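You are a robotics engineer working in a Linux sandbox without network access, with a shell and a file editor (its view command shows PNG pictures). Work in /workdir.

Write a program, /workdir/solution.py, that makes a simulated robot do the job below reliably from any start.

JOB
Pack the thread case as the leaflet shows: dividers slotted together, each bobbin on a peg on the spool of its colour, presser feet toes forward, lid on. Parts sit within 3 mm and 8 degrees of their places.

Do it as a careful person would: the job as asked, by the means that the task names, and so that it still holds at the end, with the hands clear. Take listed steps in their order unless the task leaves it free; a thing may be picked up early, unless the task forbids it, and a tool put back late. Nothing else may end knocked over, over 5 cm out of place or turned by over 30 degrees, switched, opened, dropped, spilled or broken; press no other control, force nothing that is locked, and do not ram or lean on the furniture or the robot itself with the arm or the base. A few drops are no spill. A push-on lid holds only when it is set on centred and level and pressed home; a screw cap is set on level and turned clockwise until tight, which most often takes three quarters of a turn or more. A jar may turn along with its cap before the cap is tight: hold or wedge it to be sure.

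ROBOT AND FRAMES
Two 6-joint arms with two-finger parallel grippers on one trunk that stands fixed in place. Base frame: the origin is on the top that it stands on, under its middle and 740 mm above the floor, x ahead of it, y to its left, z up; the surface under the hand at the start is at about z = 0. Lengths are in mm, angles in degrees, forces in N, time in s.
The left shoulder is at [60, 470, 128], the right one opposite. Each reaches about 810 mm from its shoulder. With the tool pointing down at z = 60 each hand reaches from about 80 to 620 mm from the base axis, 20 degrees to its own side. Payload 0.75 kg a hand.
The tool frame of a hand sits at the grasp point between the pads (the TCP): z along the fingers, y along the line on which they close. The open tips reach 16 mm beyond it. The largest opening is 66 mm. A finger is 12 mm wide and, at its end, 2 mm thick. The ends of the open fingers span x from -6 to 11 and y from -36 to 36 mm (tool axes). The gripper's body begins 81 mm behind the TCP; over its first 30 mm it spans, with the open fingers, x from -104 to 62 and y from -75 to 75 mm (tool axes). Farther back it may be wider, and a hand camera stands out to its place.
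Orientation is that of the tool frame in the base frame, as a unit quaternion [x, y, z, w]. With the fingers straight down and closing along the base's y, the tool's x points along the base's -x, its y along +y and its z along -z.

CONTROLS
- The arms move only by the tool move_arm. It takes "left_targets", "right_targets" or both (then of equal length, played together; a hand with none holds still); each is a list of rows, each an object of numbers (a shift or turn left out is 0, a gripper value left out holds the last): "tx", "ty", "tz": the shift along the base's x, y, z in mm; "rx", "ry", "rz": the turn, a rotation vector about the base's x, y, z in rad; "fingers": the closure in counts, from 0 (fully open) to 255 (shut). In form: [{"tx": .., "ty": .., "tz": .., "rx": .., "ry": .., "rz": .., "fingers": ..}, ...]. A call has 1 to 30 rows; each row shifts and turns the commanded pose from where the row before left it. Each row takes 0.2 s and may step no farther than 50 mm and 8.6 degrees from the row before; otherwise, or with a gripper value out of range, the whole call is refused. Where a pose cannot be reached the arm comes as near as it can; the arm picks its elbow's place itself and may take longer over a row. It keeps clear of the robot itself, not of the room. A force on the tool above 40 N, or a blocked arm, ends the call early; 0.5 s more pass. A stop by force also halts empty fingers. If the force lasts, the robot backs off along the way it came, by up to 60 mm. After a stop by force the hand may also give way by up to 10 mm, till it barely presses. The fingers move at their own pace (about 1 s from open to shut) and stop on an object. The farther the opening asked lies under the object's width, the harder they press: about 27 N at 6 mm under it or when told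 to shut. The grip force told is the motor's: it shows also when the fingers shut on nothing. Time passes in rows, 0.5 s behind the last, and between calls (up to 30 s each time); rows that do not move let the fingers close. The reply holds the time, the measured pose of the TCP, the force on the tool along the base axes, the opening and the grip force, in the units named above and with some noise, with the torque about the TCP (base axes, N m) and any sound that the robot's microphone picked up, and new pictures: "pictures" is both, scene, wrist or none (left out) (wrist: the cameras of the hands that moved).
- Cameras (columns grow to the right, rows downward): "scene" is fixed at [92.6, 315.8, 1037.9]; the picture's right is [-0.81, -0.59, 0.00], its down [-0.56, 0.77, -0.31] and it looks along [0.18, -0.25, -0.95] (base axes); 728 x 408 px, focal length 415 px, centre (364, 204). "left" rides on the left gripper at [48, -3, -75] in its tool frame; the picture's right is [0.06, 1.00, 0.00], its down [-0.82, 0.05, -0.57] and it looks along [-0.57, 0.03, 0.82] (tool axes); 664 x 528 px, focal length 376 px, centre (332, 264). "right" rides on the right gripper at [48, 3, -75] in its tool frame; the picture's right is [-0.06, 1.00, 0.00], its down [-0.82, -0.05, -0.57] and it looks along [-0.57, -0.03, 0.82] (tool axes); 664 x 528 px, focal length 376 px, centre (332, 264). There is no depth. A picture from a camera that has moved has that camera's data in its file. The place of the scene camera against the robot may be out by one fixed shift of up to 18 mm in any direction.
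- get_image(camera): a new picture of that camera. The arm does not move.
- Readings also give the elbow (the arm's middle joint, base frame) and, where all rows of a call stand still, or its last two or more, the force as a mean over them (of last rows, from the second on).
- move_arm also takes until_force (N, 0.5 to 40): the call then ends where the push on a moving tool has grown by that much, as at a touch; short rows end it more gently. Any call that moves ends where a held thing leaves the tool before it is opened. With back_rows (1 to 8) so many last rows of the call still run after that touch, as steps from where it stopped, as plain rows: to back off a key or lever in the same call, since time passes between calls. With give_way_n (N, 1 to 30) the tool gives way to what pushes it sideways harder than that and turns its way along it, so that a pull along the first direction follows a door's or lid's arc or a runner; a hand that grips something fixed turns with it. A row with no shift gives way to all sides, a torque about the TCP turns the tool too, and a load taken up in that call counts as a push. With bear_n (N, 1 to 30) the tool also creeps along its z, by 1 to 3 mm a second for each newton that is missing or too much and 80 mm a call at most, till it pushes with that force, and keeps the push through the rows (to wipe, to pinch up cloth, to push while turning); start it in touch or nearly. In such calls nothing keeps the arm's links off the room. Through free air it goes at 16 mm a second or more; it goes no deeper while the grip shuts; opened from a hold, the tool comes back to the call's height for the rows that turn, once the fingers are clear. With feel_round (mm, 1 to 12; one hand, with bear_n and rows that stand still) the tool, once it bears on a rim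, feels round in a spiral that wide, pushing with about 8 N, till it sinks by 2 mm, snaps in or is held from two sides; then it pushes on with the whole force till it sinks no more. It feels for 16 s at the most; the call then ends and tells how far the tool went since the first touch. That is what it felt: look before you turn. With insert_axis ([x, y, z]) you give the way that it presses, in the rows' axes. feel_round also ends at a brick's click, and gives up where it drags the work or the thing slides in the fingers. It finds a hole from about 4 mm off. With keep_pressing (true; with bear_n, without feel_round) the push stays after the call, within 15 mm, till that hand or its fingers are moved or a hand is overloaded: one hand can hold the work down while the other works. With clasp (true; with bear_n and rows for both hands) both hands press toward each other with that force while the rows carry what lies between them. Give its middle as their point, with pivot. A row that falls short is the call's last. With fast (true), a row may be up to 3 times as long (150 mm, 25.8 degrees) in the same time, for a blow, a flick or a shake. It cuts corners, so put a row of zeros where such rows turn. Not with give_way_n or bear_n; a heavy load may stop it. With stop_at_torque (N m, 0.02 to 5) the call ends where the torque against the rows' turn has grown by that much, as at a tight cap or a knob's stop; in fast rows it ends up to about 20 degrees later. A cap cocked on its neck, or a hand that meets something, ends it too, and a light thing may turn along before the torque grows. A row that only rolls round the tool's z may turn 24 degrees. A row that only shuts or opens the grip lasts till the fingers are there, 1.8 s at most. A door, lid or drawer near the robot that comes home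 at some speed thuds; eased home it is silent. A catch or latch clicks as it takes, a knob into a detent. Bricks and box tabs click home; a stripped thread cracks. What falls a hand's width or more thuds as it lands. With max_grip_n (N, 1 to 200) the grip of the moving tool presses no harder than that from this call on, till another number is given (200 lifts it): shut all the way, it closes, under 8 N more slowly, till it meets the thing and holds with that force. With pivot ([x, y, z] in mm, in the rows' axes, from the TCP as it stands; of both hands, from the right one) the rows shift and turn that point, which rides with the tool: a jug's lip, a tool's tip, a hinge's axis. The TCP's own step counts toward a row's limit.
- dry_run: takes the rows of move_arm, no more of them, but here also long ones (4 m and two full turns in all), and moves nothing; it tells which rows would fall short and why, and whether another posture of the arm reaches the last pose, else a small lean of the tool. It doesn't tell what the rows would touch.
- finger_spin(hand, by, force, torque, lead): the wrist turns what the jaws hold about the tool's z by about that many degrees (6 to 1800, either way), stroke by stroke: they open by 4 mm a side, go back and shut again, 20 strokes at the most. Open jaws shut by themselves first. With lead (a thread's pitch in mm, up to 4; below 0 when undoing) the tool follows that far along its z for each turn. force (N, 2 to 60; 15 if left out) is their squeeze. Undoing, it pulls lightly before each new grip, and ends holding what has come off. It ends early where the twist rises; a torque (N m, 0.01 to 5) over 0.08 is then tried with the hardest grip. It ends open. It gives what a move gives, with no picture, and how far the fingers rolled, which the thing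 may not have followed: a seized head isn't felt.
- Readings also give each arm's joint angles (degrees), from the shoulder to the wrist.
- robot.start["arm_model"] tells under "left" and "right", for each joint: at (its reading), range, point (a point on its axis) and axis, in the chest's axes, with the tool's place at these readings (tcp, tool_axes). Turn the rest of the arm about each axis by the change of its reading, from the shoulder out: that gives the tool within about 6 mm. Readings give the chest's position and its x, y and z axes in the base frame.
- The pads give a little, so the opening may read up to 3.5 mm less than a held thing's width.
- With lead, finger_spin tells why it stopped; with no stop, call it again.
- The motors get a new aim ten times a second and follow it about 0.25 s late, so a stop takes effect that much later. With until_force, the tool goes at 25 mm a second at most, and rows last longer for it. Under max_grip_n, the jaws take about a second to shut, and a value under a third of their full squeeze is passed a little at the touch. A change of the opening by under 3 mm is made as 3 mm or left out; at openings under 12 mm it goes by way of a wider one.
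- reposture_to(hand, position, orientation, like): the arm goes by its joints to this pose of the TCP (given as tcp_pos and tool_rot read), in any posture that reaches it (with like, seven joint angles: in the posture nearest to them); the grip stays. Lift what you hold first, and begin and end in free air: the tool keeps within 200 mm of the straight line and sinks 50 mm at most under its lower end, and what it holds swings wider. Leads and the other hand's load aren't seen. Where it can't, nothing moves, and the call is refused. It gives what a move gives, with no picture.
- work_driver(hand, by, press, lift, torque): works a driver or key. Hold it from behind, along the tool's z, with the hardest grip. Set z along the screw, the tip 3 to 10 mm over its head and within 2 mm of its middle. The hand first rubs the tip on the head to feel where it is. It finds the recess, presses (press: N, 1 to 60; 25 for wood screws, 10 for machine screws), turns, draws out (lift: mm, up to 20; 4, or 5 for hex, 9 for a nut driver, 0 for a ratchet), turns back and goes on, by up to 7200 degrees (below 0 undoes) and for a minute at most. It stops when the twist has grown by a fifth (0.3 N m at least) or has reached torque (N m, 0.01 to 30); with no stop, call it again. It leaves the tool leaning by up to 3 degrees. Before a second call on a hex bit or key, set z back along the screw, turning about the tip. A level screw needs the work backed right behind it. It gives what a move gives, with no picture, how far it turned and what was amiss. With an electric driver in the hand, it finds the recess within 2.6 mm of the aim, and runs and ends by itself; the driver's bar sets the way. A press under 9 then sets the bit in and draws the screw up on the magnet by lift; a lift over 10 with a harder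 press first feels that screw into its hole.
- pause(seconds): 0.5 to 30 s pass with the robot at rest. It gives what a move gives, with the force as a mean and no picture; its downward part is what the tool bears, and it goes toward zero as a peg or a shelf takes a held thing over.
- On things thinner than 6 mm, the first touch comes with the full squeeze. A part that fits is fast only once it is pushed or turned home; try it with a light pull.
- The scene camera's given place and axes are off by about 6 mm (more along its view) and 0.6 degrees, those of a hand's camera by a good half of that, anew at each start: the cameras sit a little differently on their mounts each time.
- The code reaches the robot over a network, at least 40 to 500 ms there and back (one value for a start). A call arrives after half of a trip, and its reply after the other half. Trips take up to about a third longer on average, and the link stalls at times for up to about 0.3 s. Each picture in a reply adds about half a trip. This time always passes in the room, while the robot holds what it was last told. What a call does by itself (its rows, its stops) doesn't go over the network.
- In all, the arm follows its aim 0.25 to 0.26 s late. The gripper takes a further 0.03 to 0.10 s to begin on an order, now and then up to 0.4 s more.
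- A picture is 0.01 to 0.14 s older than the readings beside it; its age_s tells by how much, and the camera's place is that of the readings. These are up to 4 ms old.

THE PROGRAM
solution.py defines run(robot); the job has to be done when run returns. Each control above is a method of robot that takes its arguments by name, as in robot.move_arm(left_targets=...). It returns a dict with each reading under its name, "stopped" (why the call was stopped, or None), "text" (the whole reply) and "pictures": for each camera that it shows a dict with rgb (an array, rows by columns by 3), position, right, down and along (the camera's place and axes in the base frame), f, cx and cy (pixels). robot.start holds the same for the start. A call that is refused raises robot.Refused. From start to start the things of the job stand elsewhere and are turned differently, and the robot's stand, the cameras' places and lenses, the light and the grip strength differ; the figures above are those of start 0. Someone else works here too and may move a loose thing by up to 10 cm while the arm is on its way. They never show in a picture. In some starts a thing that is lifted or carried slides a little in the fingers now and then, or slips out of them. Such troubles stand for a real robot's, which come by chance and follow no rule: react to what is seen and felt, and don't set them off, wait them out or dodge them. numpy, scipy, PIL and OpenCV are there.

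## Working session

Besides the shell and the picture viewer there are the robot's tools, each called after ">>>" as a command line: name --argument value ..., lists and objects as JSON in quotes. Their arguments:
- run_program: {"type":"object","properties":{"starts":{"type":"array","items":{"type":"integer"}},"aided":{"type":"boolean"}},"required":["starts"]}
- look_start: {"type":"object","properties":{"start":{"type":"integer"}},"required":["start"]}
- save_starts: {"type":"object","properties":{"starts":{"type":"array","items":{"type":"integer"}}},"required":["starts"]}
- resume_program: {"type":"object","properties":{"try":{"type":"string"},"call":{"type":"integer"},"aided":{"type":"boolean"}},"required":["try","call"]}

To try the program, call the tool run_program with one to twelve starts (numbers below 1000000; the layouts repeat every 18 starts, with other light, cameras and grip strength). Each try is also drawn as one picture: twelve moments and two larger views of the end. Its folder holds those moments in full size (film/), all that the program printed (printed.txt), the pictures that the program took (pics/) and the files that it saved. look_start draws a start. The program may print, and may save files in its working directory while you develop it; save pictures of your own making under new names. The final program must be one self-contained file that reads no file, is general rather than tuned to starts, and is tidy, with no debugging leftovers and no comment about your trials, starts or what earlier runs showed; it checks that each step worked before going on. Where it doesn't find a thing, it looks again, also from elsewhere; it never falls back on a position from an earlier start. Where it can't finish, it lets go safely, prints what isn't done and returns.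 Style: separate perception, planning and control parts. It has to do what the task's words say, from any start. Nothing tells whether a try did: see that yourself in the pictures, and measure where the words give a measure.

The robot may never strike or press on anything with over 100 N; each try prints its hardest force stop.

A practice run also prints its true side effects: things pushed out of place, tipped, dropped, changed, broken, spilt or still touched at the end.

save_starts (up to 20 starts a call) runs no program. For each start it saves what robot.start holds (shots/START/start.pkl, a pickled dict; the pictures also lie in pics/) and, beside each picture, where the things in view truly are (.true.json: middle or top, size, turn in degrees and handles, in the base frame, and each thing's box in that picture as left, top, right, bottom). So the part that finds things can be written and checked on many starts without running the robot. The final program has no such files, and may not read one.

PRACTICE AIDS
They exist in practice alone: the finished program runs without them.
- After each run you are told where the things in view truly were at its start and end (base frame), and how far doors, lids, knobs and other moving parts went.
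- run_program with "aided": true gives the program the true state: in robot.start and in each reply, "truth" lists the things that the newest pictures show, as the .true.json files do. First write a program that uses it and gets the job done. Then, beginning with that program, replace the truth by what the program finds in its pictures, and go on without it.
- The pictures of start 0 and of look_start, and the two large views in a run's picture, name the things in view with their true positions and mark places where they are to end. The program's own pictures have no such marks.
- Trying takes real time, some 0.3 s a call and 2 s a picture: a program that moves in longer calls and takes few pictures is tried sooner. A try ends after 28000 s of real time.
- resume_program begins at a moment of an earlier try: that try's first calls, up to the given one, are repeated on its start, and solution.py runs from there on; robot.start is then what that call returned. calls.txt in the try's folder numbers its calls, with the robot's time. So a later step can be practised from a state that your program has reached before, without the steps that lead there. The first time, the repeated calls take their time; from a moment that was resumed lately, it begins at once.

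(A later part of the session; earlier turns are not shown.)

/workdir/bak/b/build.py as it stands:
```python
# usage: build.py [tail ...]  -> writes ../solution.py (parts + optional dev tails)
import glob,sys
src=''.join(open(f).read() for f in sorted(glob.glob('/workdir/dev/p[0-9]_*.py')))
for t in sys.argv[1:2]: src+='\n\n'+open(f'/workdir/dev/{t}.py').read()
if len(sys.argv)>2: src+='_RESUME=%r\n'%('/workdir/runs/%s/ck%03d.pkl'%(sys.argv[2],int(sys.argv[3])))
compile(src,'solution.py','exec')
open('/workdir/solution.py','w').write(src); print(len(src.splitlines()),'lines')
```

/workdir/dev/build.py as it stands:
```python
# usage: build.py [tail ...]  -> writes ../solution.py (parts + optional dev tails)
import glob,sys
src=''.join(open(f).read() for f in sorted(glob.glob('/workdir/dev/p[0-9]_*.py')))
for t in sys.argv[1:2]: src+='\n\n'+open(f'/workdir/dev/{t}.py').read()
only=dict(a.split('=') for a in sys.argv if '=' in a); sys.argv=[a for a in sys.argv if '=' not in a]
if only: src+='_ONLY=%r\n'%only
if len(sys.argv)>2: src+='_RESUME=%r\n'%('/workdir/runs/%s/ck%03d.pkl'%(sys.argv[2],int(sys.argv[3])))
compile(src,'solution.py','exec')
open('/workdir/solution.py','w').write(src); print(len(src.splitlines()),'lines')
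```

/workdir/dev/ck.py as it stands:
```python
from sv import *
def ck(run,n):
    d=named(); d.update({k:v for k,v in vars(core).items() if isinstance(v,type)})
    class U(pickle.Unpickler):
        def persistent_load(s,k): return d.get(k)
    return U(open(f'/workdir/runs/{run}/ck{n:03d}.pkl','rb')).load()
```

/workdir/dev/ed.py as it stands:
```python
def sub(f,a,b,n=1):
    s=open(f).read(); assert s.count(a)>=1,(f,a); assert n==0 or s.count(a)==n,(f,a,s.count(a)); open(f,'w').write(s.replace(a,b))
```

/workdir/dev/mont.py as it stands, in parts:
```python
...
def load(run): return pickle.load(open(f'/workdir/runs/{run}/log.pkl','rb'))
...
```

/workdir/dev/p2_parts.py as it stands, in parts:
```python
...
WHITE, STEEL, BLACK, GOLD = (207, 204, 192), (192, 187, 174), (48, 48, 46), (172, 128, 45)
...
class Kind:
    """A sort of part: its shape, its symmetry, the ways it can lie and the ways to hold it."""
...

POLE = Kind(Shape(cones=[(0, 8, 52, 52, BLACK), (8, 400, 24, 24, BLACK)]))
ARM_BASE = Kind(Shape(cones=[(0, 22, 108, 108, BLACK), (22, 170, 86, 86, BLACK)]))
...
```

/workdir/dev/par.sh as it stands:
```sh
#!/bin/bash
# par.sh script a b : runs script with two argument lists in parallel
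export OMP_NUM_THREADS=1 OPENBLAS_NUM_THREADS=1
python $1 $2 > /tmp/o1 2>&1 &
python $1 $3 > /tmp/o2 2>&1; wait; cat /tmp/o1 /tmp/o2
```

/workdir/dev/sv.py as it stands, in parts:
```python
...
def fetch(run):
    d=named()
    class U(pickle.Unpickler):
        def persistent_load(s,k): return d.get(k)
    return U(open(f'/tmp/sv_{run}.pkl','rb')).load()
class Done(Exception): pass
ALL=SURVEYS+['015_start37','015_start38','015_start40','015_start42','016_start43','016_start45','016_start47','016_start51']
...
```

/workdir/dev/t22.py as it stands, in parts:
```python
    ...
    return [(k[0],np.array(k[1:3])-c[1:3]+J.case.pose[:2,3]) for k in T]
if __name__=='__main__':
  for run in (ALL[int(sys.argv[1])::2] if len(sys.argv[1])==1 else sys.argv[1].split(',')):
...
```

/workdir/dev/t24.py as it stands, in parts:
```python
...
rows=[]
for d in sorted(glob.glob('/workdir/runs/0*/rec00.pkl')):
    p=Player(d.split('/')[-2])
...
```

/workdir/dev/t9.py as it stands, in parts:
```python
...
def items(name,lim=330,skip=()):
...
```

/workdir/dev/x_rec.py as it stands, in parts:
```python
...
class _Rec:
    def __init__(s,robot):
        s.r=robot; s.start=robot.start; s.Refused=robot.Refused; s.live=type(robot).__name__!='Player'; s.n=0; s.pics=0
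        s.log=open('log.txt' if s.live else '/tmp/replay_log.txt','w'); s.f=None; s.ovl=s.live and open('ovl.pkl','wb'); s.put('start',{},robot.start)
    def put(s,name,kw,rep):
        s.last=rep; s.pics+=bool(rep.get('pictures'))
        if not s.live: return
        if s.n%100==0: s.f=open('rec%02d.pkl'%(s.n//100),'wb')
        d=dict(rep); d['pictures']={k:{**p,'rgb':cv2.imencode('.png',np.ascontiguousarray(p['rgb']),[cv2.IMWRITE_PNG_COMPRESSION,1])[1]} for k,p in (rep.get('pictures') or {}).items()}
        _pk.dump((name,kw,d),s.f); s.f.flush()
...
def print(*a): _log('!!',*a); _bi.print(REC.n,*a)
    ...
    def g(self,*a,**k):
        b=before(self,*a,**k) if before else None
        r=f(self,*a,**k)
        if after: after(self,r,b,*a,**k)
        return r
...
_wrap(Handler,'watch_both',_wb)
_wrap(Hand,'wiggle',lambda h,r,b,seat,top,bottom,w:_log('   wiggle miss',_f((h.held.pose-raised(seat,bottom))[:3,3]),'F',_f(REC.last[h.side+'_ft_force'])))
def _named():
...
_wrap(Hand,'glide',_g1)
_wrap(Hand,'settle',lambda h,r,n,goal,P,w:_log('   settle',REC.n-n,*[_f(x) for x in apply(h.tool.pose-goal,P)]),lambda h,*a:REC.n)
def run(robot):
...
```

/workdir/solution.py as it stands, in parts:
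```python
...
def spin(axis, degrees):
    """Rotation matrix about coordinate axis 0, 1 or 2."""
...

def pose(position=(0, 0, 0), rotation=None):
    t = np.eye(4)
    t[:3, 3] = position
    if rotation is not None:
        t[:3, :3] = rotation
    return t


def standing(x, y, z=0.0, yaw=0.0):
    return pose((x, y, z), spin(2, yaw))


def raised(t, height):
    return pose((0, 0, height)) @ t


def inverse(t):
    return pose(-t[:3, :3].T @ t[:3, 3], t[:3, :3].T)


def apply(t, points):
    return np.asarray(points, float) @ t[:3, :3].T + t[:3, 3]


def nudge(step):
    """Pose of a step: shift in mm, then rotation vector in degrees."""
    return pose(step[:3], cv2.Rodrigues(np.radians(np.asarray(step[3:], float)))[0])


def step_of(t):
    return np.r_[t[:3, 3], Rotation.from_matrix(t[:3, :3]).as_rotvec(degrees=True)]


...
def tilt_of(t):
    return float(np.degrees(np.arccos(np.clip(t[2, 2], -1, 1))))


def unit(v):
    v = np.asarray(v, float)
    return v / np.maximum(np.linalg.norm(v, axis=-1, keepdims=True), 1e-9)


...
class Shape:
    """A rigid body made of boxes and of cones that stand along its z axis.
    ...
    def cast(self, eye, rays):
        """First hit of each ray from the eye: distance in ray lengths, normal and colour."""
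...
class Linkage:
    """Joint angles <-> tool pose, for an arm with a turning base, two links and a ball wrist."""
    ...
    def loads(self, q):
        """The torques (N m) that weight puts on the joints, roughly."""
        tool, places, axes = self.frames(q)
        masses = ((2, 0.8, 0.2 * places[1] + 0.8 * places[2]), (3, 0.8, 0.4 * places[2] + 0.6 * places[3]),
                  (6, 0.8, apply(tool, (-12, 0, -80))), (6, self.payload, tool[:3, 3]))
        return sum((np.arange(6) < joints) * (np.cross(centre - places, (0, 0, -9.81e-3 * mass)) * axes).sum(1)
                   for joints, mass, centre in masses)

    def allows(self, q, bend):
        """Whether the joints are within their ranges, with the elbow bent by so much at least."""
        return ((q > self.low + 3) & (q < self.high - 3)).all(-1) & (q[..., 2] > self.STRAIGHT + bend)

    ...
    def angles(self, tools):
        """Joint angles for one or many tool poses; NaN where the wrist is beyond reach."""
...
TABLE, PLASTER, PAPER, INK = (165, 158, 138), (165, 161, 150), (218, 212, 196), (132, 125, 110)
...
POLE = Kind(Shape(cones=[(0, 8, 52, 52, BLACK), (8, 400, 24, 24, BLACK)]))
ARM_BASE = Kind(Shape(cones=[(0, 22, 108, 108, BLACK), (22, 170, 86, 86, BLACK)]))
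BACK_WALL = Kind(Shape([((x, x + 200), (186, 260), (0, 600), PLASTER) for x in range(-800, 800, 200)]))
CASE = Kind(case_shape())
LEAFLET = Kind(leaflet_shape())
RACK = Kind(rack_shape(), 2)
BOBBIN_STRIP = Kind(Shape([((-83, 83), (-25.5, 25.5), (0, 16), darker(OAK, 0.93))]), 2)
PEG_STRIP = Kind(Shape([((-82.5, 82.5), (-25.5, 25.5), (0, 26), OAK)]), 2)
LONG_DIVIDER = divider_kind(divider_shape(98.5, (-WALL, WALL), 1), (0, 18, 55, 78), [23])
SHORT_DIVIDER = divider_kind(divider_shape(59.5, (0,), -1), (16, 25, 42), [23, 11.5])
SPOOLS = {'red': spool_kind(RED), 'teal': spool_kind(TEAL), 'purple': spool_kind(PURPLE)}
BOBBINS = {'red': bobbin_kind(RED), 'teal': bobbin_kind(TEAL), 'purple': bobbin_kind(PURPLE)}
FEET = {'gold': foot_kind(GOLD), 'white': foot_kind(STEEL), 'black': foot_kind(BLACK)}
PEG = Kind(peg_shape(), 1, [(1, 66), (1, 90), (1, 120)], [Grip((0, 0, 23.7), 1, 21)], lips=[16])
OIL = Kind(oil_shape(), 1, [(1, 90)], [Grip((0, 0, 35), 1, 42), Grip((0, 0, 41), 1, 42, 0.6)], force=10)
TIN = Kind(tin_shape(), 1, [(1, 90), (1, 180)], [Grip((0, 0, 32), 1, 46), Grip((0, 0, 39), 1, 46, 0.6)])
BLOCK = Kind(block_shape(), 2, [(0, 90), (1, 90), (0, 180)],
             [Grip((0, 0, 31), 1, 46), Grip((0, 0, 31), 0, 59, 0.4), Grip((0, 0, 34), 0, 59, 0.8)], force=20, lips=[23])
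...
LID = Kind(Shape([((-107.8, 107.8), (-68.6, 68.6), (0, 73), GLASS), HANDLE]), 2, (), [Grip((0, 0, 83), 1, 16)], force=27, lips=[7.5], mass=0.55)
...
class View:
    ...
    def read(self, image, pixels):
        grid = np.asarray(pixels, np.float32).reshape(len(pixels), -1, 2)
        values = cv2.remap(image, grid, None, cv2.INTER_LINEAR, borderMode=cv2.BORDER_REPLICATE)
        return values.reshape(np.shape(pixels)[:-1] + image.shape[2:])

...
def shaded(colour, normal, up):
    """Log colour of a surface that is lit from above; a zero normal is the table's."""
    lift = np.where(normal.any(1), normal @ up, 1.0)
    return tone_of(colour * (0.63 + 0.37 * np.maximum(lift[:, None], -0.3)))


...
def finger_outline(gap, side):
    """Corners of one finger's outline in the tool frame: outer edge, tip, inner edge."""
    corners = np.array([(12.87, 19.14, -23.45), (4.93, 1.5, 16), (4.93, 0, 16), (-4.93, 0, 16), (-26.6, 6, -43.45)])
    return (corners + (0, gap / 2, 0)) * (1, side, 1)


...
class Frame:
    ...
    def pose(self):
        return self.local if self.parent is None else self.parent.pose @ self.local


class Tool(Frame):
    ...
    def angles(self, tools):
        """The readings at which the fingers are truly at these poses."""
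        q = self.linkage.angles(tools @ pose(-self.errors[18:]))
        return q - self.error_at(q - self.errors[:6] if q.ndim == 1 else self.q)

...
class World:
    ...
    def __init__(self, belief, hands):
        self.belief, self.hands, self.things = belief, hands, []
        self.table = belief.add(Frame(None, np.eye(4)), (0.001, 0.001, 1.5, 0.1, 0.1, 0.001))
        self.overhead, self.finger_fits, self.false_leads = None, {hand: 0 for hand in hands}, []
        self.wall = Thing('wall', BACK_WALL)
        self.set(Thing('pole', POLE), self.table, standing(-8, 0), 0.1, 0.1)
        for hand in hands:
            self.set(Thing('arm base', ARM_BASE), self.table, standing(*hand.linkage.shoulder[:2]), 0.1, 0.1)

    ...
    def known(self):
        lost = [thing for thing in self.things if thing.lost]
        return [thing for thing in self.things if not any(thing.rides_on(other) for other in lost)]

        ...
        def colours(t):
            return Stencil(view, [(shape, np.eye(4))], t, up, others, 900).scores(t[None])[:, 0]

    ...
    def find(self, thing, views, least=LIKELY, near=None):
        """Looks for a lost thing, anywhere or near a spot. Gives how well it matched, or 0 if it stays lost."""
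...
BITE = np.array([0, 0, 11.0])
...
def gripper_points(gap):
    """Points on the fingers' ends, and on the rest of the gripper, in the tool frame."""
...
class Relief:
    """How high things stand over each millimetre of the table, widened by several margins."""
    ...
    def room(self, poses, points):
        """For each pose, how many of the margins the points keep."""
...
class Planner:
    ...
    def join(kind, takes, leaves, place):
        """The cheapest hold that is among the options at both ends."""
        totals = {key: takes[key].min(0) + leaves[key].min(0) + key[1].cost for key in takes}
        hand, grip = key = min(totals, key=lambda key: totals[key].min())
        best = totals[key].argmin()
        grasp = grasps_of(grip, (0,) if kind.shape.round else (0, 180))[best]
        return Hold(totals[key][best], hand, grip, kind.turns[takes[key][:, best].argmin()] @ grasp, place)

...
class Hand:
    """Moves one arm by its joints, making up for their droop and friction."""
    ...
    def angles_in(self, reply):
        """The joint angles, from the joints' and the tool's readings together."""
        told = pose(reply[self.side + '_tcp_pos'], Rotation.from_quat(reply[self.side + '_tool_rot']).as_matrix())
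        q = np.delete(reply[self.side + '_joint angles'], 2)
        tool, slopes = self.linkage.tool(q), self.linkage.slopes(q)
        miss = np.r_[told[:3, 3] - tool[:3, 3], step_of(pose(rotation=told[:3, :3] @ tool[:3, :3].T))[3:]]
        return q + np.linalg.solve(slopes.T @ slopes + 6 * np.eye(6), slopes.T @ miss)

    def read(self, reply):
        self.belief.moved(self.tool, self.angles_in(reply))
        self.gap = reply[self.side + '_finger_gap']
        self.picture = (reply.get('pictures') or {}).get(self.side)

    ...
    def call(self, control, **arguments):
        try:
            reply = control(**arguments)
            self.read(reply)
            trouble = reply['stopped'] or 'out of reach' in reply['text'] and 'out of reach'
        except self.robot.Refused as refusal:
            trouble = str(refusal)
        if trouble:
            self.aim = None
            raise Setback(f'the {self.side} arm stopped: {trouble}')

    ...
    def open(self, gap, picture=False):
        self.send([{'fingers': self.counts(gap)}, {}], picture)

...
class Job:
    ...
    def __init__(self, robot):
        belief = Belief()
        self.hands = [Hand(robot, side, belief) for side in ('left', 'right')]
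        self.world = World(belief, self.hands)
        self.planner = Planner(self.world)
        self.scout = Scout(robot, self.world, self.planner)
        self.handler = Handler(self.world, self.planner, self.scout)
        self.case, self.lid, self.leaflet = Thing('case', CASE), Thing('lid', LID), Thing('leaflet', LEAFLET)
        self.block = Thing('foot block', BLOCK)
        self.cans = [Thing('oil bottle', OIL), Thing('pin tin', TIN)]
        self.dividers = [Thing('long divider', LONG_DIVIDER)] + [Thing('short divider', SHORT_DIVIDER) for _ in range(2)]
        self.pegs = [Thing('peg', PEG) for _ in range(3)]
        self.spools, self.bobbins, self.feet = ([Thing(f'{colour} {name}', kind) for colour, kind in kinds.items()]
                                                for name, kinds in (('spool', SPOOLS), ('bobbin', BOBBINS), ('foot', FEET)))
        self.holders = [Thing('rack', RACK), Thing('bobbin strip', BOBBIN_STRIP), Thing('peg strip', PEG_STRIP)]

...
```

```bash
cd /workdir/dev && sed -i 's/lambda h,r,n,goal,P,w:/lambda h,r,n,goal,P,*w:/' x_rec.py && cat > lay.py <<'E'
# collects the layouts (as found by the surveys) from checkpoints and survey pickles -> layouts.pkl
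from ck import *
import os
L=pickle.load(open('layouts.pkl','rb')) if os.path.exists('layouts.pkl') else {}
def dump(J): return [(t.name,inverse(J.world.table.pose)@t.pose,getattr(t.parent,'name',None)) for t in J.world.known()]
for run in ALL:
    n=int(run.split('start')[1])%18
    if n in L or n==3 or not os.path.exists(f'/tmp/sv_{run}.pkl'): continue
    J,views,_=fetch(run)
    for t in J.world.things+J.pegs+J.feet+J.cans: t.place=None
    for h in J.hands: h.linkage.payload=0
    for th in J.pegs+J.feet: J.world.find(th,views)
    L[n]=dump(J)
for d in sorted(glob.glob('/workdir/runs/0*'))[::-1]:
    c=sorted(glob.glob(d+'/ck*.pkl')); n=int(d.split('start')[1].split('_')[0])%18
    if c and n not in L and int(c[0][-7:-4])>0: L[n]=dump(ck(d.split('/')[-1],int(c[0][-7:-4])))
pickle.dump(L,open('layouts.pkl','wb')); print({k:len(v) for k,v in sorted(L.items())})
E
cat > sim.py <<'E'
# sim.py LAYOUT[:seed[:flags]],...   offline run of ../solution.py (dev build). flags: d drops, s slides, m moved things, r random layout, q quick survey
import sys,pickle,time,os,numpy as np,cv2
S={'__name__':'sol'}; exec(compile(open('/workdir/solution.py').read(),'sol','exec'),S); globals().update({k:v for k,v in S.items() if k[0]!='_' and k!='print'})
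K={'case':CASE,'lid':LID,'leaflet':LEAFLET,'wall':BACK_WALL,'pole':POLE,'arm base':ARM_BASE,'rack':RACK,'peg strip':PEG_STRIP,'bobbin strip':BOBBIN_STRIP,'long divider':LONG_DIVIDER,'short divider':SHORT_DIVIDER,
 'peg':PEG,'foot block':BLOCK,'oil bottle':OIL,'pin tin':TIN,**{c+' '+n:k for n,d in (('spool',SPOOLS),('bobbin',BOBBINS),('foot',FEET)) for c,k in d.items()}}
def pieces(sh):
    if not hasattr(sh,'_p'): sh._p=[Shape([(*np.c_[-h,h],c,f)]) for f,h,c in zip(sh.frames,sh.halves,sh.colours)]+[Shape(cones=[(*c,col)]) for c,col in zip(sh.cones,sh.colours[len(sh.halves):])]
    return sh._p
def inside(sh,P,m):
    P=P[np.linalg.norm(P-sh.middle,axis=1)<sh.radius]
    if not len(P): return False
    r=np.hypot(P[:,0],P[:,1])
    return any((np.abs(apply(inverse(f),P))<h-m).all(1).any() for f,h in zip(sh.frames,sh.halves)) or any(((P[:,2]>a+m)&(P[:,2]<b-m)&(r<min(r0,r1)-m)).any() for a,b,r0,r1 in sh.cones)
class O:
    def __init__(s,n,t): s.name,s.kind,s.t,s.on=n,K[n],t,None
class Player:
    Refused=RuntimeError
    def __init__(s,lay,seed,fl):
        s.g=g=np.random.default_rng(seed*18+lay); s.fl=fl; st=pickle.load(open('/workdir/shots/0/start.pkl','rb')); s.st=st; s.clock=0; s.ev=[]; s.n=0
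        sh=standing(*(g.uniform(-8,8,2) if seed else (0,0))); L=pickle.load(open('/workdir/dev/layouts.pkl','rb'))[lay]; s.T=[O(n,sh@t) for n,t,p in L]
        for o,(n,t,p) in zip(s.T,L): o.on=p and s.by(p)[0]
        if 'r' in fl:
            for o in s.T:
                if o.kind.grips and not o.on and o.kind is not LID: s.shove(o,150,180)
        s.H={}
        for side,sg in (('left',1),('right',-1)):
            h=O('pole',None); h.L=Linkage(st,side); h.q=np.delete(st[side+'_joint angles'],2); h.cmd=h.L.tool(h.q); h.aim=h.q.copy(); h.gap=65.9; h.held=None; h.err=g.normal(size=6)*(.5,.3,.5,1.2,2,2)
            h.mount=pose((49,-2.7*sg,-72.8),spin(0,-2.41*sg)@spin(1,-35.03)@spin(2,90-4.2*sg))@nudge(g.normal(size=6)*(2,2,4,.2,.2,.2)); s.H[side]=h
        p=st['pictures']['scene']; s.scene=pose(p['position'],Rotation.from_matrix(np.array([p['right'],p['down'],p['along']]).T).as_matrix())@nudge(g.normal(size=6)*(6,6,8,.3,.3,.3))
        s.start={**st,**s.reply()}
    def by(s,n): return [o for o in s.T if o.name.endswith(n)]
    def note(s,t):
        if not s.ev or s.ev[-1].split(' ',1)[1]!=t: s.ev.append('%d %s'%(s.n,t)); S['_log']('SIM',t)
    def set(s,o,t):
        for r in s.T:
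            if r.on is o: s.set(r,t@inverse(o.t)@r.t)
        o.t=t
    def rides(s,a,o): return a is o or bool(a.on) and s.rides(a.on,o)
    def shove(s,o,far,turn,t0=None):
        R=Relief([(a.kind.shape,a.t) for a in s.T if not s.rides(a,o) and not any(h.held is a for h in getattr(s,'H',{}).values())]); t0=o.t if t0 is None else t0
        for i in range(300):
            c=pose(t0[:3,3]); t=pose((*s.g.uniform(-.7,.7,2)*(far+i/3),0))@c@standing(0,0,0,s.g.uniform(-turn,turn))@inverse(c)@t0; P=apply(t,o.kind.skin); P[:,2]=9
            if R.room(np.eye(4)[None],P)[0]==5 and 60<t[0,3]<560 and -420<t[1,3]<500: s.set(o,t); return True
    def tool(s,h): return h.L.tool(h.q+h.err)@pose((3,0,0))
    def render(s,cam,p,h=None):
        H,W=p['rgb'].shape[:2]; f=p['f']; c=np.array([p['cx'],p['cy']])-.5; im=np.empty((H,W,3),'f4'); im[:]=TABLE; Z=np.full((H,W),np.inf); ic=inverse(cam)
        for o in sorted(s.T,key=lambda o:o.kind is LID):
            t=ic@o.t
            for k,pc in enumerate(pieces(o.kind.shape)):
                P=apply(t,pc.hull)
                if (P[:,2]<20).all(): continue
                px=np.clip(P[:,:2]/np.maximum(P[:,2:],20)*f+c,-9e3,9e3); m=np.zeros((H,W),'u1'); hull=cv2.convexHull(px.round().astype('i4'))
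                if (px.max(0)<0).any() or (px.min(0)>(W,H)).any(): continue
                cv2.fillConvexPoly(m,hull,1); cv2.polylines(m,[hull],True,1,3); y,x=np.nonzero(m)
                if not len(y): continue
                d,n,col=pc.cast(inverse(t)[:3,3],np.c_[(x-c[0])/f,(y-c[1])/f,np.ones(len(x))]@t[:3,:3]); w=d<Z[y,x]; a=.4 if o.kind is LID and k==0 else 1
                im[y[w],x[w]]=(1-a)*im[y[w],x[w]]+a*(np.exp(shaded(col[w]*(.85 if a<1 else 1),n[w],o.t[2,:3]))-14); Z[y[w],x[w]]=d[w]
        for side in (-1,1) if h else ():
            P=apply(inverse(h.mount),finger_outline(h.gap,side)); q=P[:,:2]/P[:,2:]*f+c; a,b=q[1]+unit(q[0]-q[1])*900,q[3]+unit(q[4]-q[3])*900
            cv2.fillPoly(im,[np.round(np.array([q[1],q[2],q[3],b,(a[0],b[1]),a])*16).astype('i4')],(35,35,35),shift=4)
        im=cv2.GaussianBlur(im,(0,0),.7)+s.g.normal(0,2,(H,W,1))
        return {**p,'rgb':np.clip(im,0,255).astype('u1')}
    def reply(s,cam=None,stopped=None,text=''):
        s.n+=1; d={'stopped':stopped,'text':text,'clock':round(s.clock),'pictures':{}}
        for k,h in s.H.items():
            t=h.L.tool(h.q); d.update({k+'_tcp_pos':t[:3,3],k+'_tool_rot':Rotation.from_matrix(t[:3,:3]).as_quat(),k+'_joint angles':np.insert(h.q,2,0),k+'_finger_gap':h.gap,k+'_ft_force':[0,0,0]})
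        if cam: h=s.H.get(cam); d['pictures'][cam]=s.render(s.tool(h)@h.mount if h else s.scene,s.st['pictures'][cam],h)
        return d
    def get_image(s,camera): return s.reply(camera)
    def reposture_to(s,hand,position,orientation,like): s.H[hand].cmd=pose(position,Rotation.from_quat(orientation).as_matrix()); return s.reply()
    def support(s,o,t):
        up=tilt_of(t)<12
        for n,z,r in {'peg':[('spool',41.9,4),('spool',58,20),('peg strip',10,90)],'bobbin':[('peg',24.3,4),('bobbin strip',24,80)],'foot':[('block',28.3,30)],'lid':[('case',22,20)],'divider':[('rack',10,60)]}.get(o.name.split()[-1],[])*up:
            for b in s.by(n):
                l=(inverse(b.t)@t)[:2,3]
                if np.linalg.norm(l)<r and (np.abs(l)<b.kind.shape.hull[:,:2].max(0)).all(): return b,z
        c=s.by('case')[0]
        return (c,6) if (np.abs((inverse(c.t)@t)[:2,3])<(100,61)).all() else (None,0)
    def release(s,h):
        o,h.held=h.held,None; o.on,z=s.support(o,o.t); fall=apply(o.t,o.kind.shape.hull)[:,2].min()-z; sh=o.kind.shape
        ups=[(r@u)[2,:3] for r in o.kind.rests for u in o.kind.turns]; up=max(ups,key=lambda u:u@o.t[2,:3]); R=Rotation.align_vectors([(0,0,1)],[o.t[:3,:3]@up])[0]
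        if fall>4 or R.magnitude()>.2: s.note('%s let fall %.0fmm %.0fdeg'%(o.name,fall,np.degrees(R.magnitude())))
        c=pose(apply(o.t,sh.middle*(1,1,tilt_of(o.t)>30))); t=c@pose(rotation=R.as_matrix())@inverse(c)@o.t; t=raised(t,z-apply(t,sh.hull)[:,2].min())
        if o.on and o.on.kind.shape.round and z!=58: t[:2,3]=o.on.t[:2,3]; t[2,3]=z+o.on.t[2,3]
        elif o.on: t[2,3]+=o.on.t[2,3]
        s.set(o,t)
    def move_arm(s,left_targets=None,right_targets=None,pictures='none',**k):
        side='left' if left_targets else 'right'; h=s.H[side]; g=s.g; rows=left_targets or right_targets; stop=None; text=''; assert len(rows)<=30
        if 'm' in s.fl and len(rows)>12 and s.n>24 and g.random()<.06:
            o=g.choice([o for o in s.T if not o.on and (o.kind.grips or o.kind is CASE) and o is not h.held]+s.by('case')*3); s.shove(o,g.uniform(10,100),15) and s.note('moved '+o.name)
        for r in rows:
            d=np.array([r.get(a,0) for a in ('tx','ty','tz','rx','ry','rz')]); assert np.linalg.norm(d[:3])<=50 and np.linalg.norm(d[3:])<=.15; s.clock+=.2
            c=pose(h.cmd[:3,3]+d[:3],Rotation.from_rotvec(d[3:]).as_matrix()@h.cmd[:3,:3]); a=h.L.angles(c)
            if not h.L.allows(a,1): text='out of reach'; break
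            h.cmd=c; h.L.payload=h.held.kind.mass if h.held else 0; ld=h.L.loads(a); a=a+Hand.DROOP+Hand.DROOP_BY_LOAD*ld; pl=Hand.PLAY+Hand.PLAY_BY_LOAD*np.abs(ld)
            if d.any(): h.q=np.clip(h.q,a-pl,a+pl)+g.normal(size=6)*.06
            if h.held:
                o=h.held; t=s.tool(h)@h.rel; b,z=s.support(o,t); low=z+(b.t[2,3] if b else 0)-apply(t,o.kind.shape.hull)[:,2].min()
                if low>0: h.q=h.L.angles(raised(h.L.tool(h.q),low))
                if low<-25 and 's' in s.fl and g.random()<.004: B=pose(BITE); h.rel=B@nudge(g.normal(size=6)*(2,0,1,0,7,0)+(0,0,2,0,0,0))@inverse(B)@h.rel; s.note('slid '+o.name)
                s.set(o,s.tool(h)@h.rel)
                if low<-25 and 'd' in s.fl and g.random()<.003 and o.kind is not LID and ('divider' not in o.name or 'D' in s.fl):
                    h.held=None; i=g.integers(len(o.kind.rests)); s.shove(o,40,180,standing(*o.t[:2,3])@o.kind.rests[i]); s.note('dropped %s rest %d'%(o.name,i)); h.gap=0; stop='the held thing left the tool'; break
            if 'fingers' in r:
                want=65.9*(1-r['fingers']/255); T=s.tool(h)
                if h.held and want>h.gap+1: s.release(h)
                for o in s.T if want<h.gap and not h.held else ():
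                    if o.kind.grips and np.linalg.norm(o.t[:3,3]-T[:3,3])<150:
                        t=inverse(o.t)@T; ds=[min(o.kind.shape.cast(apply(t,(x,-sg*(h.gap/2+.5),z)),sg*t[None,:3,1])[0][0] for x in (-4,0,4) for z in (15.5,13,10,6,0)) for sg in (1,-1)]; w=h.gap+1-sum(ds)
                        if w>want: o.on=None; h.held=o; s.set(o,T@pose((0,(ds[1]-ds[0])/2,0))@inverse(T)@o.t); h.rel=inverse(T)@o.t; h.gap=w-.8; break
                if not h.held: h.gap=want
            P=apply(s.tool(h),np.vstack(gripper_points(round(h.gap))))
            if P[:,2].min()<-1: s.note('HIT table')
            for o in s.T:
                if not s.rides(o,h.held) and inside(o.kind.shape,apply(inverse(o.t),P),1): s.note('HIT '+o.name)
                if h.held and not s.rides(o,h.held) and inside(o.kind.shape,apply(inverse(o.t)@h.held.t,h.held.kind.shape.hull),2.5) and o is not s.support(h.held,h.held.t)[0]: s.note('LOAD HIT '+o.name)
        s.clock+=.8
        return s.reply(side if pictures=='wrist' else None,stop,text)
if __name__=='__main__':
    for a in sys.argv[1].split(','):
        lay,seed,fl=(a.split(':')+['0',''][len(a.split(':'))-1:])[:3]; t0=time.time(); d='/workdir/runs/sim_'+a.replace(':','_'); os.makedirs(d,exist_ok=True); os.chdir(d)
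        p=Player(int(lay),int(seed),fl); out=[]
        def pr(*x): S['_log']('!!',*x); out.append('%d %s'%(S['REC'].n,' '.join(map(str,x))))
        S['print']=pr; S['run'](p); c=s.by('case')[0]; bad=[]
        G={'long divider':[(0,0,6,0)],'short divider':[(x,0,6,90) for x in (-33.5,33.5)],'peg':[(x,31,47.9,0) for x in (-67,0,67)],'foot block':[(0,-28.5,6,0)],'oil bottle':[(-67,-31,6,0)],'pin tin':[(67,-31,6,0)],'lid':[(0,0,22,0)]}
        for i,(col,ft) in enumerate(zip(SPOOLS,FEET),-1): G.update({col+' spool':[(67*i,31,6,0)],col+' bobbin':[(67*i,31,72.2,0)],ft+' foot':[(19*i,-28.5,34.3,0)]})
        for o in s.T:
            if o.name in G and not any(np.linalg.norm((e:=step_of(inverse(c.t@standing(*g))@o.t@u))[:3])<3.5 and np.linalg.norm(e[3:])<9 for g in G[o.name] for u in o.kind.turns): bad.append(o.name)
        print(a,'OK' if not bad else 'BAD %d %s'%(len(bad),bad[:2]),'%dc %ds'%(p.n,time.time()-t0),'; '.join(sorted(p.ev+out[:-1],key=lambda x:int(x.split()[0])))[-700:],flush=True)
E
python - <<'E'
from ed import *
sub('x_rec.py',"open('log.txt' if s.live else '/tmp/replay_log.txt','w')","open('log.txt' if s.live or 'sim_' in _os.getcwd() else '/tmp/replay_log.txt','w')")
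E
python lay.py && python build.py x_rec && timeout 500 ./par.sh sim.py 7 5
```

```text
{0: 28, 1: 28, 2: 28, 4: 28, 5: 28, 6: 28, 7: 28, 9: 28, 10: 28, 11: 28, 12: 28, 13: 28, 15: 28}
2196 lines
Still running in the background as job /tmp/bash_jobs.1000/53b491a6b267 (pid 3026).
```

```bash
cd /workdir/dev && cat /tmp/o1 /tmp/o2; tail -n 3 ../runs/sim_7/log.txt ../runs/sim_5/log.txt | cut -c1-200; grep -h BRING ../runs/sim_7/log.txt | sed -n '1p;$p'; ps aux | grep sim.py | cut -c1-100 | head -4
```

```text
==> ../runs/sim_7/log.txt <==
216 BRING pin tin clock 454 cpu 136 real 141
216 PICK pin tin left cost 0.8 [70.3 -71.7 0.4] grip [0.0 0.0 32.0] 1 lean 15 to case
218    m pin tin True 0.93 0.95 w40 [-0.3 0.5 -0.0 0.1 -0.0 -0.0]

==> ../runs/sim_5/log.txt <==
186    m purple bobbin True 0.70 0.86 w37 [-0.0 -0.0 0.1 0.0 0.3 0.0]
186  put off [-0.0 -0.0 0.0 0.2 0.0]
186 BRING foot block clock 372 cpu 136 real 141
20 BRING long divider clock 52 cpu 37 real 37
216 BRING pin tin clock 454 cpu 136 real 141
agent     3038  0.0  0.0   7696  3228 ?        S    08:26   0:00 timeout 500 ./par.sh sim.py 7 5
agent     3039  0.0  0.1   5260  4128 ?        S    08:26   0:00 /bin/bash ./par.sh sim.py 7 5
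```

```bash
cd /workdir/dev && cat /tmp/o1 /tmp/o2; grep -h "PICK" ../runs/sim_5/log.txt | grep -E "peg|table" | cut -c1-120
```

```text
Traceback (most recent call last):
  File "/workdir/dev/sim.py", line 124, in <module>
    S['print']=pr; S['run'](p); c=s.by('case')[0]; bad=[]
                                  ^
NameError: name 's' is not defined. Did you mean: 'S'?
Traceback (most recent call last):
  File "/workdir/dev/sim.py", line 124, in <module>
    S['print']=pr; S['run'](p); c=s.by('case')[0]; bad=[]
                                  ^
NameError: name 's' is not defined. Did you mean: 'S'?
99 PICK peg left cost 5.7 [472.9 127.1 3.1] grip [0.0 0.0 23.7] 1 lean 21 to red spool
113 PICK peg right cost 1.6 [459.0 -31.9 -0.2] grip [0.0 0.0 23.7] 1 lean 15 to teal spool
128 PICK peg left cost 0.3 [248.3 48.9 -0.3] grip [0.0 0.0 23.7] 1 lean 0 to purple spool
144 PICK red bobbin left cost 0.5 [276.5 308.8 23.6] grip [0.0 0.0 4.0] 1 lean 7 to peg
157 PICK teal bobbin left cost 0.3 [287.2 425.2 24.0] grip [0.0 0.0 4.0] 1 lean 0 to peg
171 PICK purple bobbin left cost 0.3 [282.2 367.2 23.7] grip [0.0 0.0 4.0] 1 lean 0 to peg
186 PICK foot block right cost 10.3 [108.8 -189.8 -0.4] grip [0.0 0.0 31.0] 0 lean 0 to table
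```

```bash
cd /workdir/dev && sed -i "s/c=s.by('case')\[0\]; bad/c=p.by('case')[0]; bad/" sim.py; grep -hE '!!|SIM' ../runs/sim_5/log.txt ../runs/sim_7/log.txt | cut -c1-400; grep -h "PICK" ../runs/sim_5/log.txt ../runs/sim_7/log.txt | grep -E "block|foot" | cut -c1-120
```

```text
110 SIM peg let fall 6mm 0deg
154 SIM red bobbin let fall 48mm 0deg
168 SIM teal bobbin let fall 48mm 0deg
183 SIM purple bobbin let fall 48mm 0deg
192 SIM HIT pole
261 SIM gold foot let fall 6mm 0deg
275 SIM white foot let fall 6mm 0deg
290 SIM black foot let fall 6mm 0deg
317 !! pics 117 cpu 204 real 209
114 SIM peg let fall 6mm 1deg
128 SIM peg let fall 6mm 0deg
157 SIM red bobbin let fall 48mm 0deg
171 SIM teal bobbin let fall 48mm 1deg
184 SIM purple bobbin let fall 48mm 0deg
240 SIM gold foot let fall 6mm 0deg
253 SIM white foot let fall 6mm 1deg
266 SIM black foot let fall 6mm 0deg
290 !! pics 112 cpu 179 real 184
186 PICK foot block right cost 10.3 [108.8 -189.8 -0.4] grip [0.0 0.0 31.0] 0 lean 0 to table
200 PICK foot block left cost 0.9 [99.8 10.1 -0.3] grip [0.0 0.0 34.0] 0 lean 0 to case
248 PICK gold foot right cost 1.3 [264.9 -169.4 -0.4] grip [0.0 5.4 27.0] 1 lean 15 to foot block
264 PICK white foot right cost 3.2 [207.2 -185.4 -0.4] grip [0.0 5.4 33.0] 1 lean 23 to foot block
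278 PICK black foot right cost 3.8 [310.6 -196.4 -0.4] grip [0.0 5.4 33.0] 1 lean 30 to foot block
187 PICK foot block right cost 2.8 [328.5 -101.8 0.4] grip [0.0 0.0 34.0] 0 lean 15 to case
229 PICK gold foot right cost 1.2 [413.3 -114.9 0.2] grip [0.0 5.4 27.0] 0 lean 15 to foot block
243 PICK white foot right cost 1.9 [202.2 -179.0 0.2] grip [0.0 5.4 20.0] 1 lean 23 to foot block
256 PICK black foot right cost 2.1 [219.2 -280.1 0.2] grip [0.0 5.4 27.0] 1 lean 15 to foot block
```

```bash
cd /workdir/dev && python - <<'E'
from ed import *
sub('sim.py',"[:,2].min()-z; sh=","[:,2].min()-z-(o.on.t[2,3] if o.on else 0); sh=")
sub('sim.py',"'pole':POLE,'arm base':ARM_BASE","'pole':Kind(Shape(cones=[(0,8,52,52,BLACK),(8,400,22,22,BLACK)])),'arm base':Kind(Shape(cones=[(0,22,104,104,BLACK),(22,160,70,70,BLACK)]))")
sub('p2_parts.py',"(8, 400, 24, 24, BLACK)","(8, 600, 34, 34, BLACK)")
E
python build.py x_rec
```

```text
2196 lines
```

>>> run_program --starts '[43,45,47,41]' --aided true

```text
start 43: the program ran to its end; ended at 1195 s after 388 calls; force stops 0; side effects: none; picture: runs/019_start43/film.png
truly, at the start (base frame, mm): thread case middle [302.0, 35.0, 15.0], turned 180.0 degrees; long divider middle [471.0, 375.0, 22.0], turned -94.0 degrees; short divider middle [391.0, 380.0, 22.0], turned -94.0 degrees; short divider middle [431.0, 378.0, 22.0], turned -94.0 degrees; red spool middle [395.0, 253.0, 29.0], turned -85.0 degrees; bobbin peg middle [489.0, -106.0, 19.0], turned 76.0 degrees; red bobbin middle [303.0, 264.0, 30.0], turned -68.0 degrees; teal spool middle [297.0, 180.0, 29.0], turned 42.0 degrees; bobbin peg middle [633.0, 311.0, 19.0], turned -44.0 degrees; teal bobbin middle [260.0, 372.0, 30.0], turned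 -68.0 degrees; purple spool middle [275.0, 499.0, 29.0], turned -106.0 degrees; bobbin peg middle [420.0, 150.0, 19.0], turned 4.0 degrees; purple bobbin middle [282.0, 318.0, 30.0], turned -68.0 degrees; foot block middle [329.0, -103.0, 19.0], turned 174.0 degrees; gold presser foot middle [414.0, -116.0, 19.0], turned 1.0 degrees; white presser foot middle [203.0, -180.0, 19.0], turned -172.0 degrees
truly, at the end (base frame, mm): thread case middle [302.0, 35.0, 15.0], turned 180.0 degrees; long divider middle [302.0, 34.0, 18.0], turned 180.0 degrees; short divider middle [268.0, 35.0, 18.0], turned 90.0 degrees; short divider middle [336.0, 34.0, 18.0], turned -90.0 degrees; red spool middle [369.0, 2.0, 35.0], turned 4.0 degrees; bobbin peg middle [235.0, 3.0, 67.0], turned 107.0 degrees; red bobbin middle [369.0, 1.0, 79.0], turned 0.0 degrees; teal spool middle [303.0, 4.0, 35.0], turned 23.0 degrees; teal bobbin middle [303.0, 3.0, 79.0], turned -105.0 degrees; purple spool middle [235.0, 3.0, 35.0], turned 163.0 degrees; purple bobbin middle [235.0, 3.0, 79.0], turned -106.0 degrees; foot block middle [302.0, 63.0, 25.0], turned -180.0 degrees; gold presser foot middle [321.0, 64.0, 53.0], turned -179.0 degrees; white presser foot middle [303.0, 63.0, 53.0], turned -180.0 degrees; black presser foot middle [283.0, 64.0, 53.0], turned -179.0 degrees; oil bottle middle [369.0, 66.0, 45.0], turned 18.0 degrees
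41 the long divider does not go home
98 the teal spool is not where it was
224 the purple bobbin does not go home
351 the left arm stopped: stopped in row 3 (left hand): the held thing left the tool; the commanded pose is now the measured one
388 pics 133 cpu 289 real 2213

start 45: the program ran to its end; ended at 1027 s after 412 calls; force stops 0; side effects: none; picture: runs/019_start45/film.png
truly, at the start (base frame, mm): thread case middle [348.0, 50.0, 15.0], turned -90.0 degrees; long divider middle [501.0, 332.0, 22.0], turned -80.0 degrees; short divider middle [422.0, 318.0, 22.0], turned -80.0 degrees; short divider middle [461.0, 325.0, 22.0], turned -80.0 degrees; red spool middle [112.0, 187.0, 29.0], turned 73.0 degrees; bobbin peg middle [459.0, -71.0, 19.0], turned 68.0 degrees; red bobbin middle [268.0, 252.0, 30.0], turned -90.0 degrees; teal spool middle [353.0, 328.0, 29.0], turned -78.0 degrees; bobbin peg middle [173.0, 117.0, 19.0], turned 145.0 degrees; teal bobbin middle [268.0, 368.0, 30.0], turned -90.0 degrees; purple spool middle [172.0, 347.0, 29.0], turned 157.0 degrees; bobbin peg middle [444.0, 194.0, 19.0], turned -42.0 degrees; purple bobbin middle [268.0, 310.0, 30.0], turned -90.0 degrees; foot block middle [307.0, -256.0, 19.0], turned -67.0 degrees; gold presser foot middle [247.0, 85.0, 19.0], turned -178.0 degrees; white presser foot middle [334.0, 213.0, 19.0], turned 178.0 degrees
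truly, at the end (base frame, mm): thread case middle [348.0, 51.0, 15.0], turned -90.0 degrees; long divider middle [348.0, 51.0, 18.0], turned -90.0 degrees; short divider middle [348.0, 18.0, 18.0], turned -180.0 degrees; short divider middle [348.0, 86.0, 18.0], turned -180.0 degrees; red spool middle [379.0, 118.0, 35.0], turned 102.0 degrees; red bobbin middle [380.0, 118.0, 79.0], turned -90.0 degrees; teal spool middle [380.0, 52.0, 35.0], turned -108.0 degrees; bobbin peg middle [380.0, 118.0, 67.0], turned 174.0 degrees; teal bobbin middle [381.0, 52.0, 79.0], turned -120.0 degrees; purple spool middle [379.0, -16.0, 35.0], turned -83.0 degrees; bobbin peg middle [380.0, 52.0, 67.0], turned -55.0 degrees; purple bobbin middle [379.0, -16.0, 79.0], turned -26.0 degrees; foot block middle [320.0, 50.0, 25.0], turned -90.0 degrees; gold presser foot middle [319.0, 69.0, 53.0], turned -89.0 degrees; white presser foot middle [320.0, 50.0, 53.0], turned -89.0 degrees; black presser foot middle [320.0, 32.0, 53.0], turned -90.0 degrees
268 the oil bottle does not go home
381 the red spool does not go home
412 pics 132 cpu 272 real 1930

start 47: the program ran to its end; ended at 990 s after 393 calls; force stops 0; side effects: none; picture: runs/019_start47/film.png
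truly, at the start (base frame, mm): thread case middle [235.0, -126.0, 15.0], turned -7.0 degrees; long divider middle [436.0, 226.0, 22.0], turned -96.0 degrees; short divider middle [356.0, 234.0, 22.0], turned -96.0 degrees; short divider middle [396.0, 230.0, 22.0], turned -96.0 degrees; red spool middle [444.0, 379.0, 29.0], turned -137.0 degrees; bobbin peg middle [266.0, 249.0, 19.0], turned -168.0 degrees; red bobbin middle [203.0, 143.0, 30.0], turned -72.0 degrees; teal spool middle [211.0, 15.0, 29.0], turned -171.0 degrees; bobbin peg middle [297.0, 44.0, 19.0], turned 119.0 degrees; teal bobbin middle [168.0, 253.0, 30.0], turned -72.0 degrees; purple spool middle [362.0, 28.0, 29.0], turned -30.0 degrees; bobbin peg middle [427.0, 67.0, 19.0], turned 137.0 degrees; purple bobbin middle [185.0, 198.0, 30.0], turned -72.0 degrees; foot block middle [229.0, -343.0, 19.0], turned 98.0 degrees; gold presser foot middle [200.0, -443.0, 19.0], turned 113.0 degrees; white presser foot middle [127.0, -270.0, 19.0], turned 106.0 degrees
truly, at the end (base frame, mm): thread case middle [236.0, -127.0, 15.0], turned -7.0 degrees; long divider middle [237.0, -126.0, 18.0], turned 173.0 degrees; short divider middle [203.0, -122.0, 18.0], turned -97.0 degrees; short divider middle [271.0, -130.0, 18.0], turned -97.0 degrees; red spool middle [175.0, -87.0, 35.0], turned -113.0 degrees; bobbin peg middle [240.0, -95.0, 67.0], turned -115.0 degrees; red bobbin middle [175.0, -88.0, 79.0], turned 22.0 degrees; teal spool middle [241.0, -95.0, 35.0], turned -178.0 degrees; bobbin peg middle [306.0, -103.0, 67.0], turned 79.0 degrees; teal bobbin middle [240.0, -96.0, 79.0], turned 28.0 degrees; purple spool middle [306.0, -103.0, 35.0], turned -42.0 degrees; bobbin peg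 middle [175.0, -87.0, 67.0], turned 116.0 degrees; purple bobbin middle [307.0, -103.0, 79.0], turned 11.0 degrees; foot block middle [237.0, -151.0, 25.0], turned 173.0 degrees; gold presser foot middle [217.0, -149.0, 53.0], turned -7.0 degrees; white presser foot middle [237.0, -152.0, 53.0], turned -7.0 degrees
330 the black foot does not go home
347 the black foot does not go home
363 the black foot does not go home
393 no way to take the short divider to its place
393 no way to take the short divider to its place
393 no way to take the short divider to its place
393 no way to take the short divider to its place
393 no way to take the short divider to its place
393 no way to take the short divider to its place
393 no way to take the short divider to its place
393 no way to take the short divider to its place
393 no way to take the short divider to its place
393 no way to take the short divider to its place
393  | <run_path>.Setback: the short divider could not be put in its place
393 pics 137 cpu 315 real 2208

start 41: the program ran to its end; ended at 1040 s after 402 calls; force stops 0; side effects: none; picture: runs/019_start41/film.png
truly, at the start (base frame, mm): thread case middle [343.0, 54.0, 15.0], turned 89.0 degrees; long divider middle [447.0, 426.0, 22.0], turned -78.0 degrees; short divider middle [368.0, 409.0, 22.0], turned -78.0 degrees; short divider middle [408.0, 418.0, 22.0], turned -78.0 degrees; red spool middle [138.0, 174.0, 29.0], turned -67.0 degrees; bobbin peg middle [447.0, 130.0, 10.0], turned 50.0 degrees; red bobbin middle [268.0, 308.0, 30.0], turned -95.0 degrees; teal spool middle [361.0, 218.0, 29.0], turned -105.0 degrees; bobbin peg middle [239.0, 50.0, 19.0], turned -71.0 degrees; teal bobbin middle [279.0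, 424.0, 30.0], turned -95.0 degrees; purple spool middle [458.0, 234.0, 29.0], turned -20.0 degrees; bobbin peg middle [450.0, -31.0, 19.0], turned -10.0 degrees; purple bobbin middle [273.0, 366.0, 30.0], turned -95.0 degrees; foot block middle [100.0, -187.0, 19.0], turned -144.0 degrees; gold presser foot middle [256.0, -168.0, 19.0], turned -179.0 degrees; white presser foot middle [199.0, -185.0, 19.0], turned 94.0 degrees
truly, at the end (base frame, mm): thread case middle [345.0, 53.0, 15.0], turned 89.0 degrees; long divider middle [345.0, 53.0, 18.0], turned -91.0 degrees; short divider middle [346.0, 87.0, 18.0], turned 179.0 degrees; short divider middle [344.0, 19.0, 18.0], turned 179.0 degrees; red spool middle [313.0, -14.0, 35.0], turned 21.0 degrees; bobbin peg middle [314.0, 120.0, 67.0], turned 48.0 degrees; red bobbin middle [313.0, -14.0, 79.0], turned -79.0 degrees; teal spool middle [315.0, 53.0, 35.0], turned -108.0 degrees; bobbin peg middle [315.0, 53.0, 67.0], turned -59.0 degrees; teal bobbin middle [316.0, 53.0, 79.0], turned -136.0 degrees; purple spool middle [314.0, 121.0, 35.0], turned -22.0 degrees; purple bobbin middle [314.0, 121.0, 79.0], turned 101.0 degrees; foot block middle [373.0, 54.0, 25.0], turned 89.0 degrees; gold presser foot middle [373.0, 36.0, 53.0], turned 89.0 degrees; white presser foot middle [373.0, 54.0, 53.0], turned 89.0 degrees; black presser foot middle [372.0, 73.0, 53.0], turned 90.0 degrees
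68 the short divider does not go home
216 the purple bobbin does not go home
226 the purple bobbin is not where it was
330 the gold foot is not where it was
363 the black foot is not where it was
402 pics 146 cpu 354 real 2019
```

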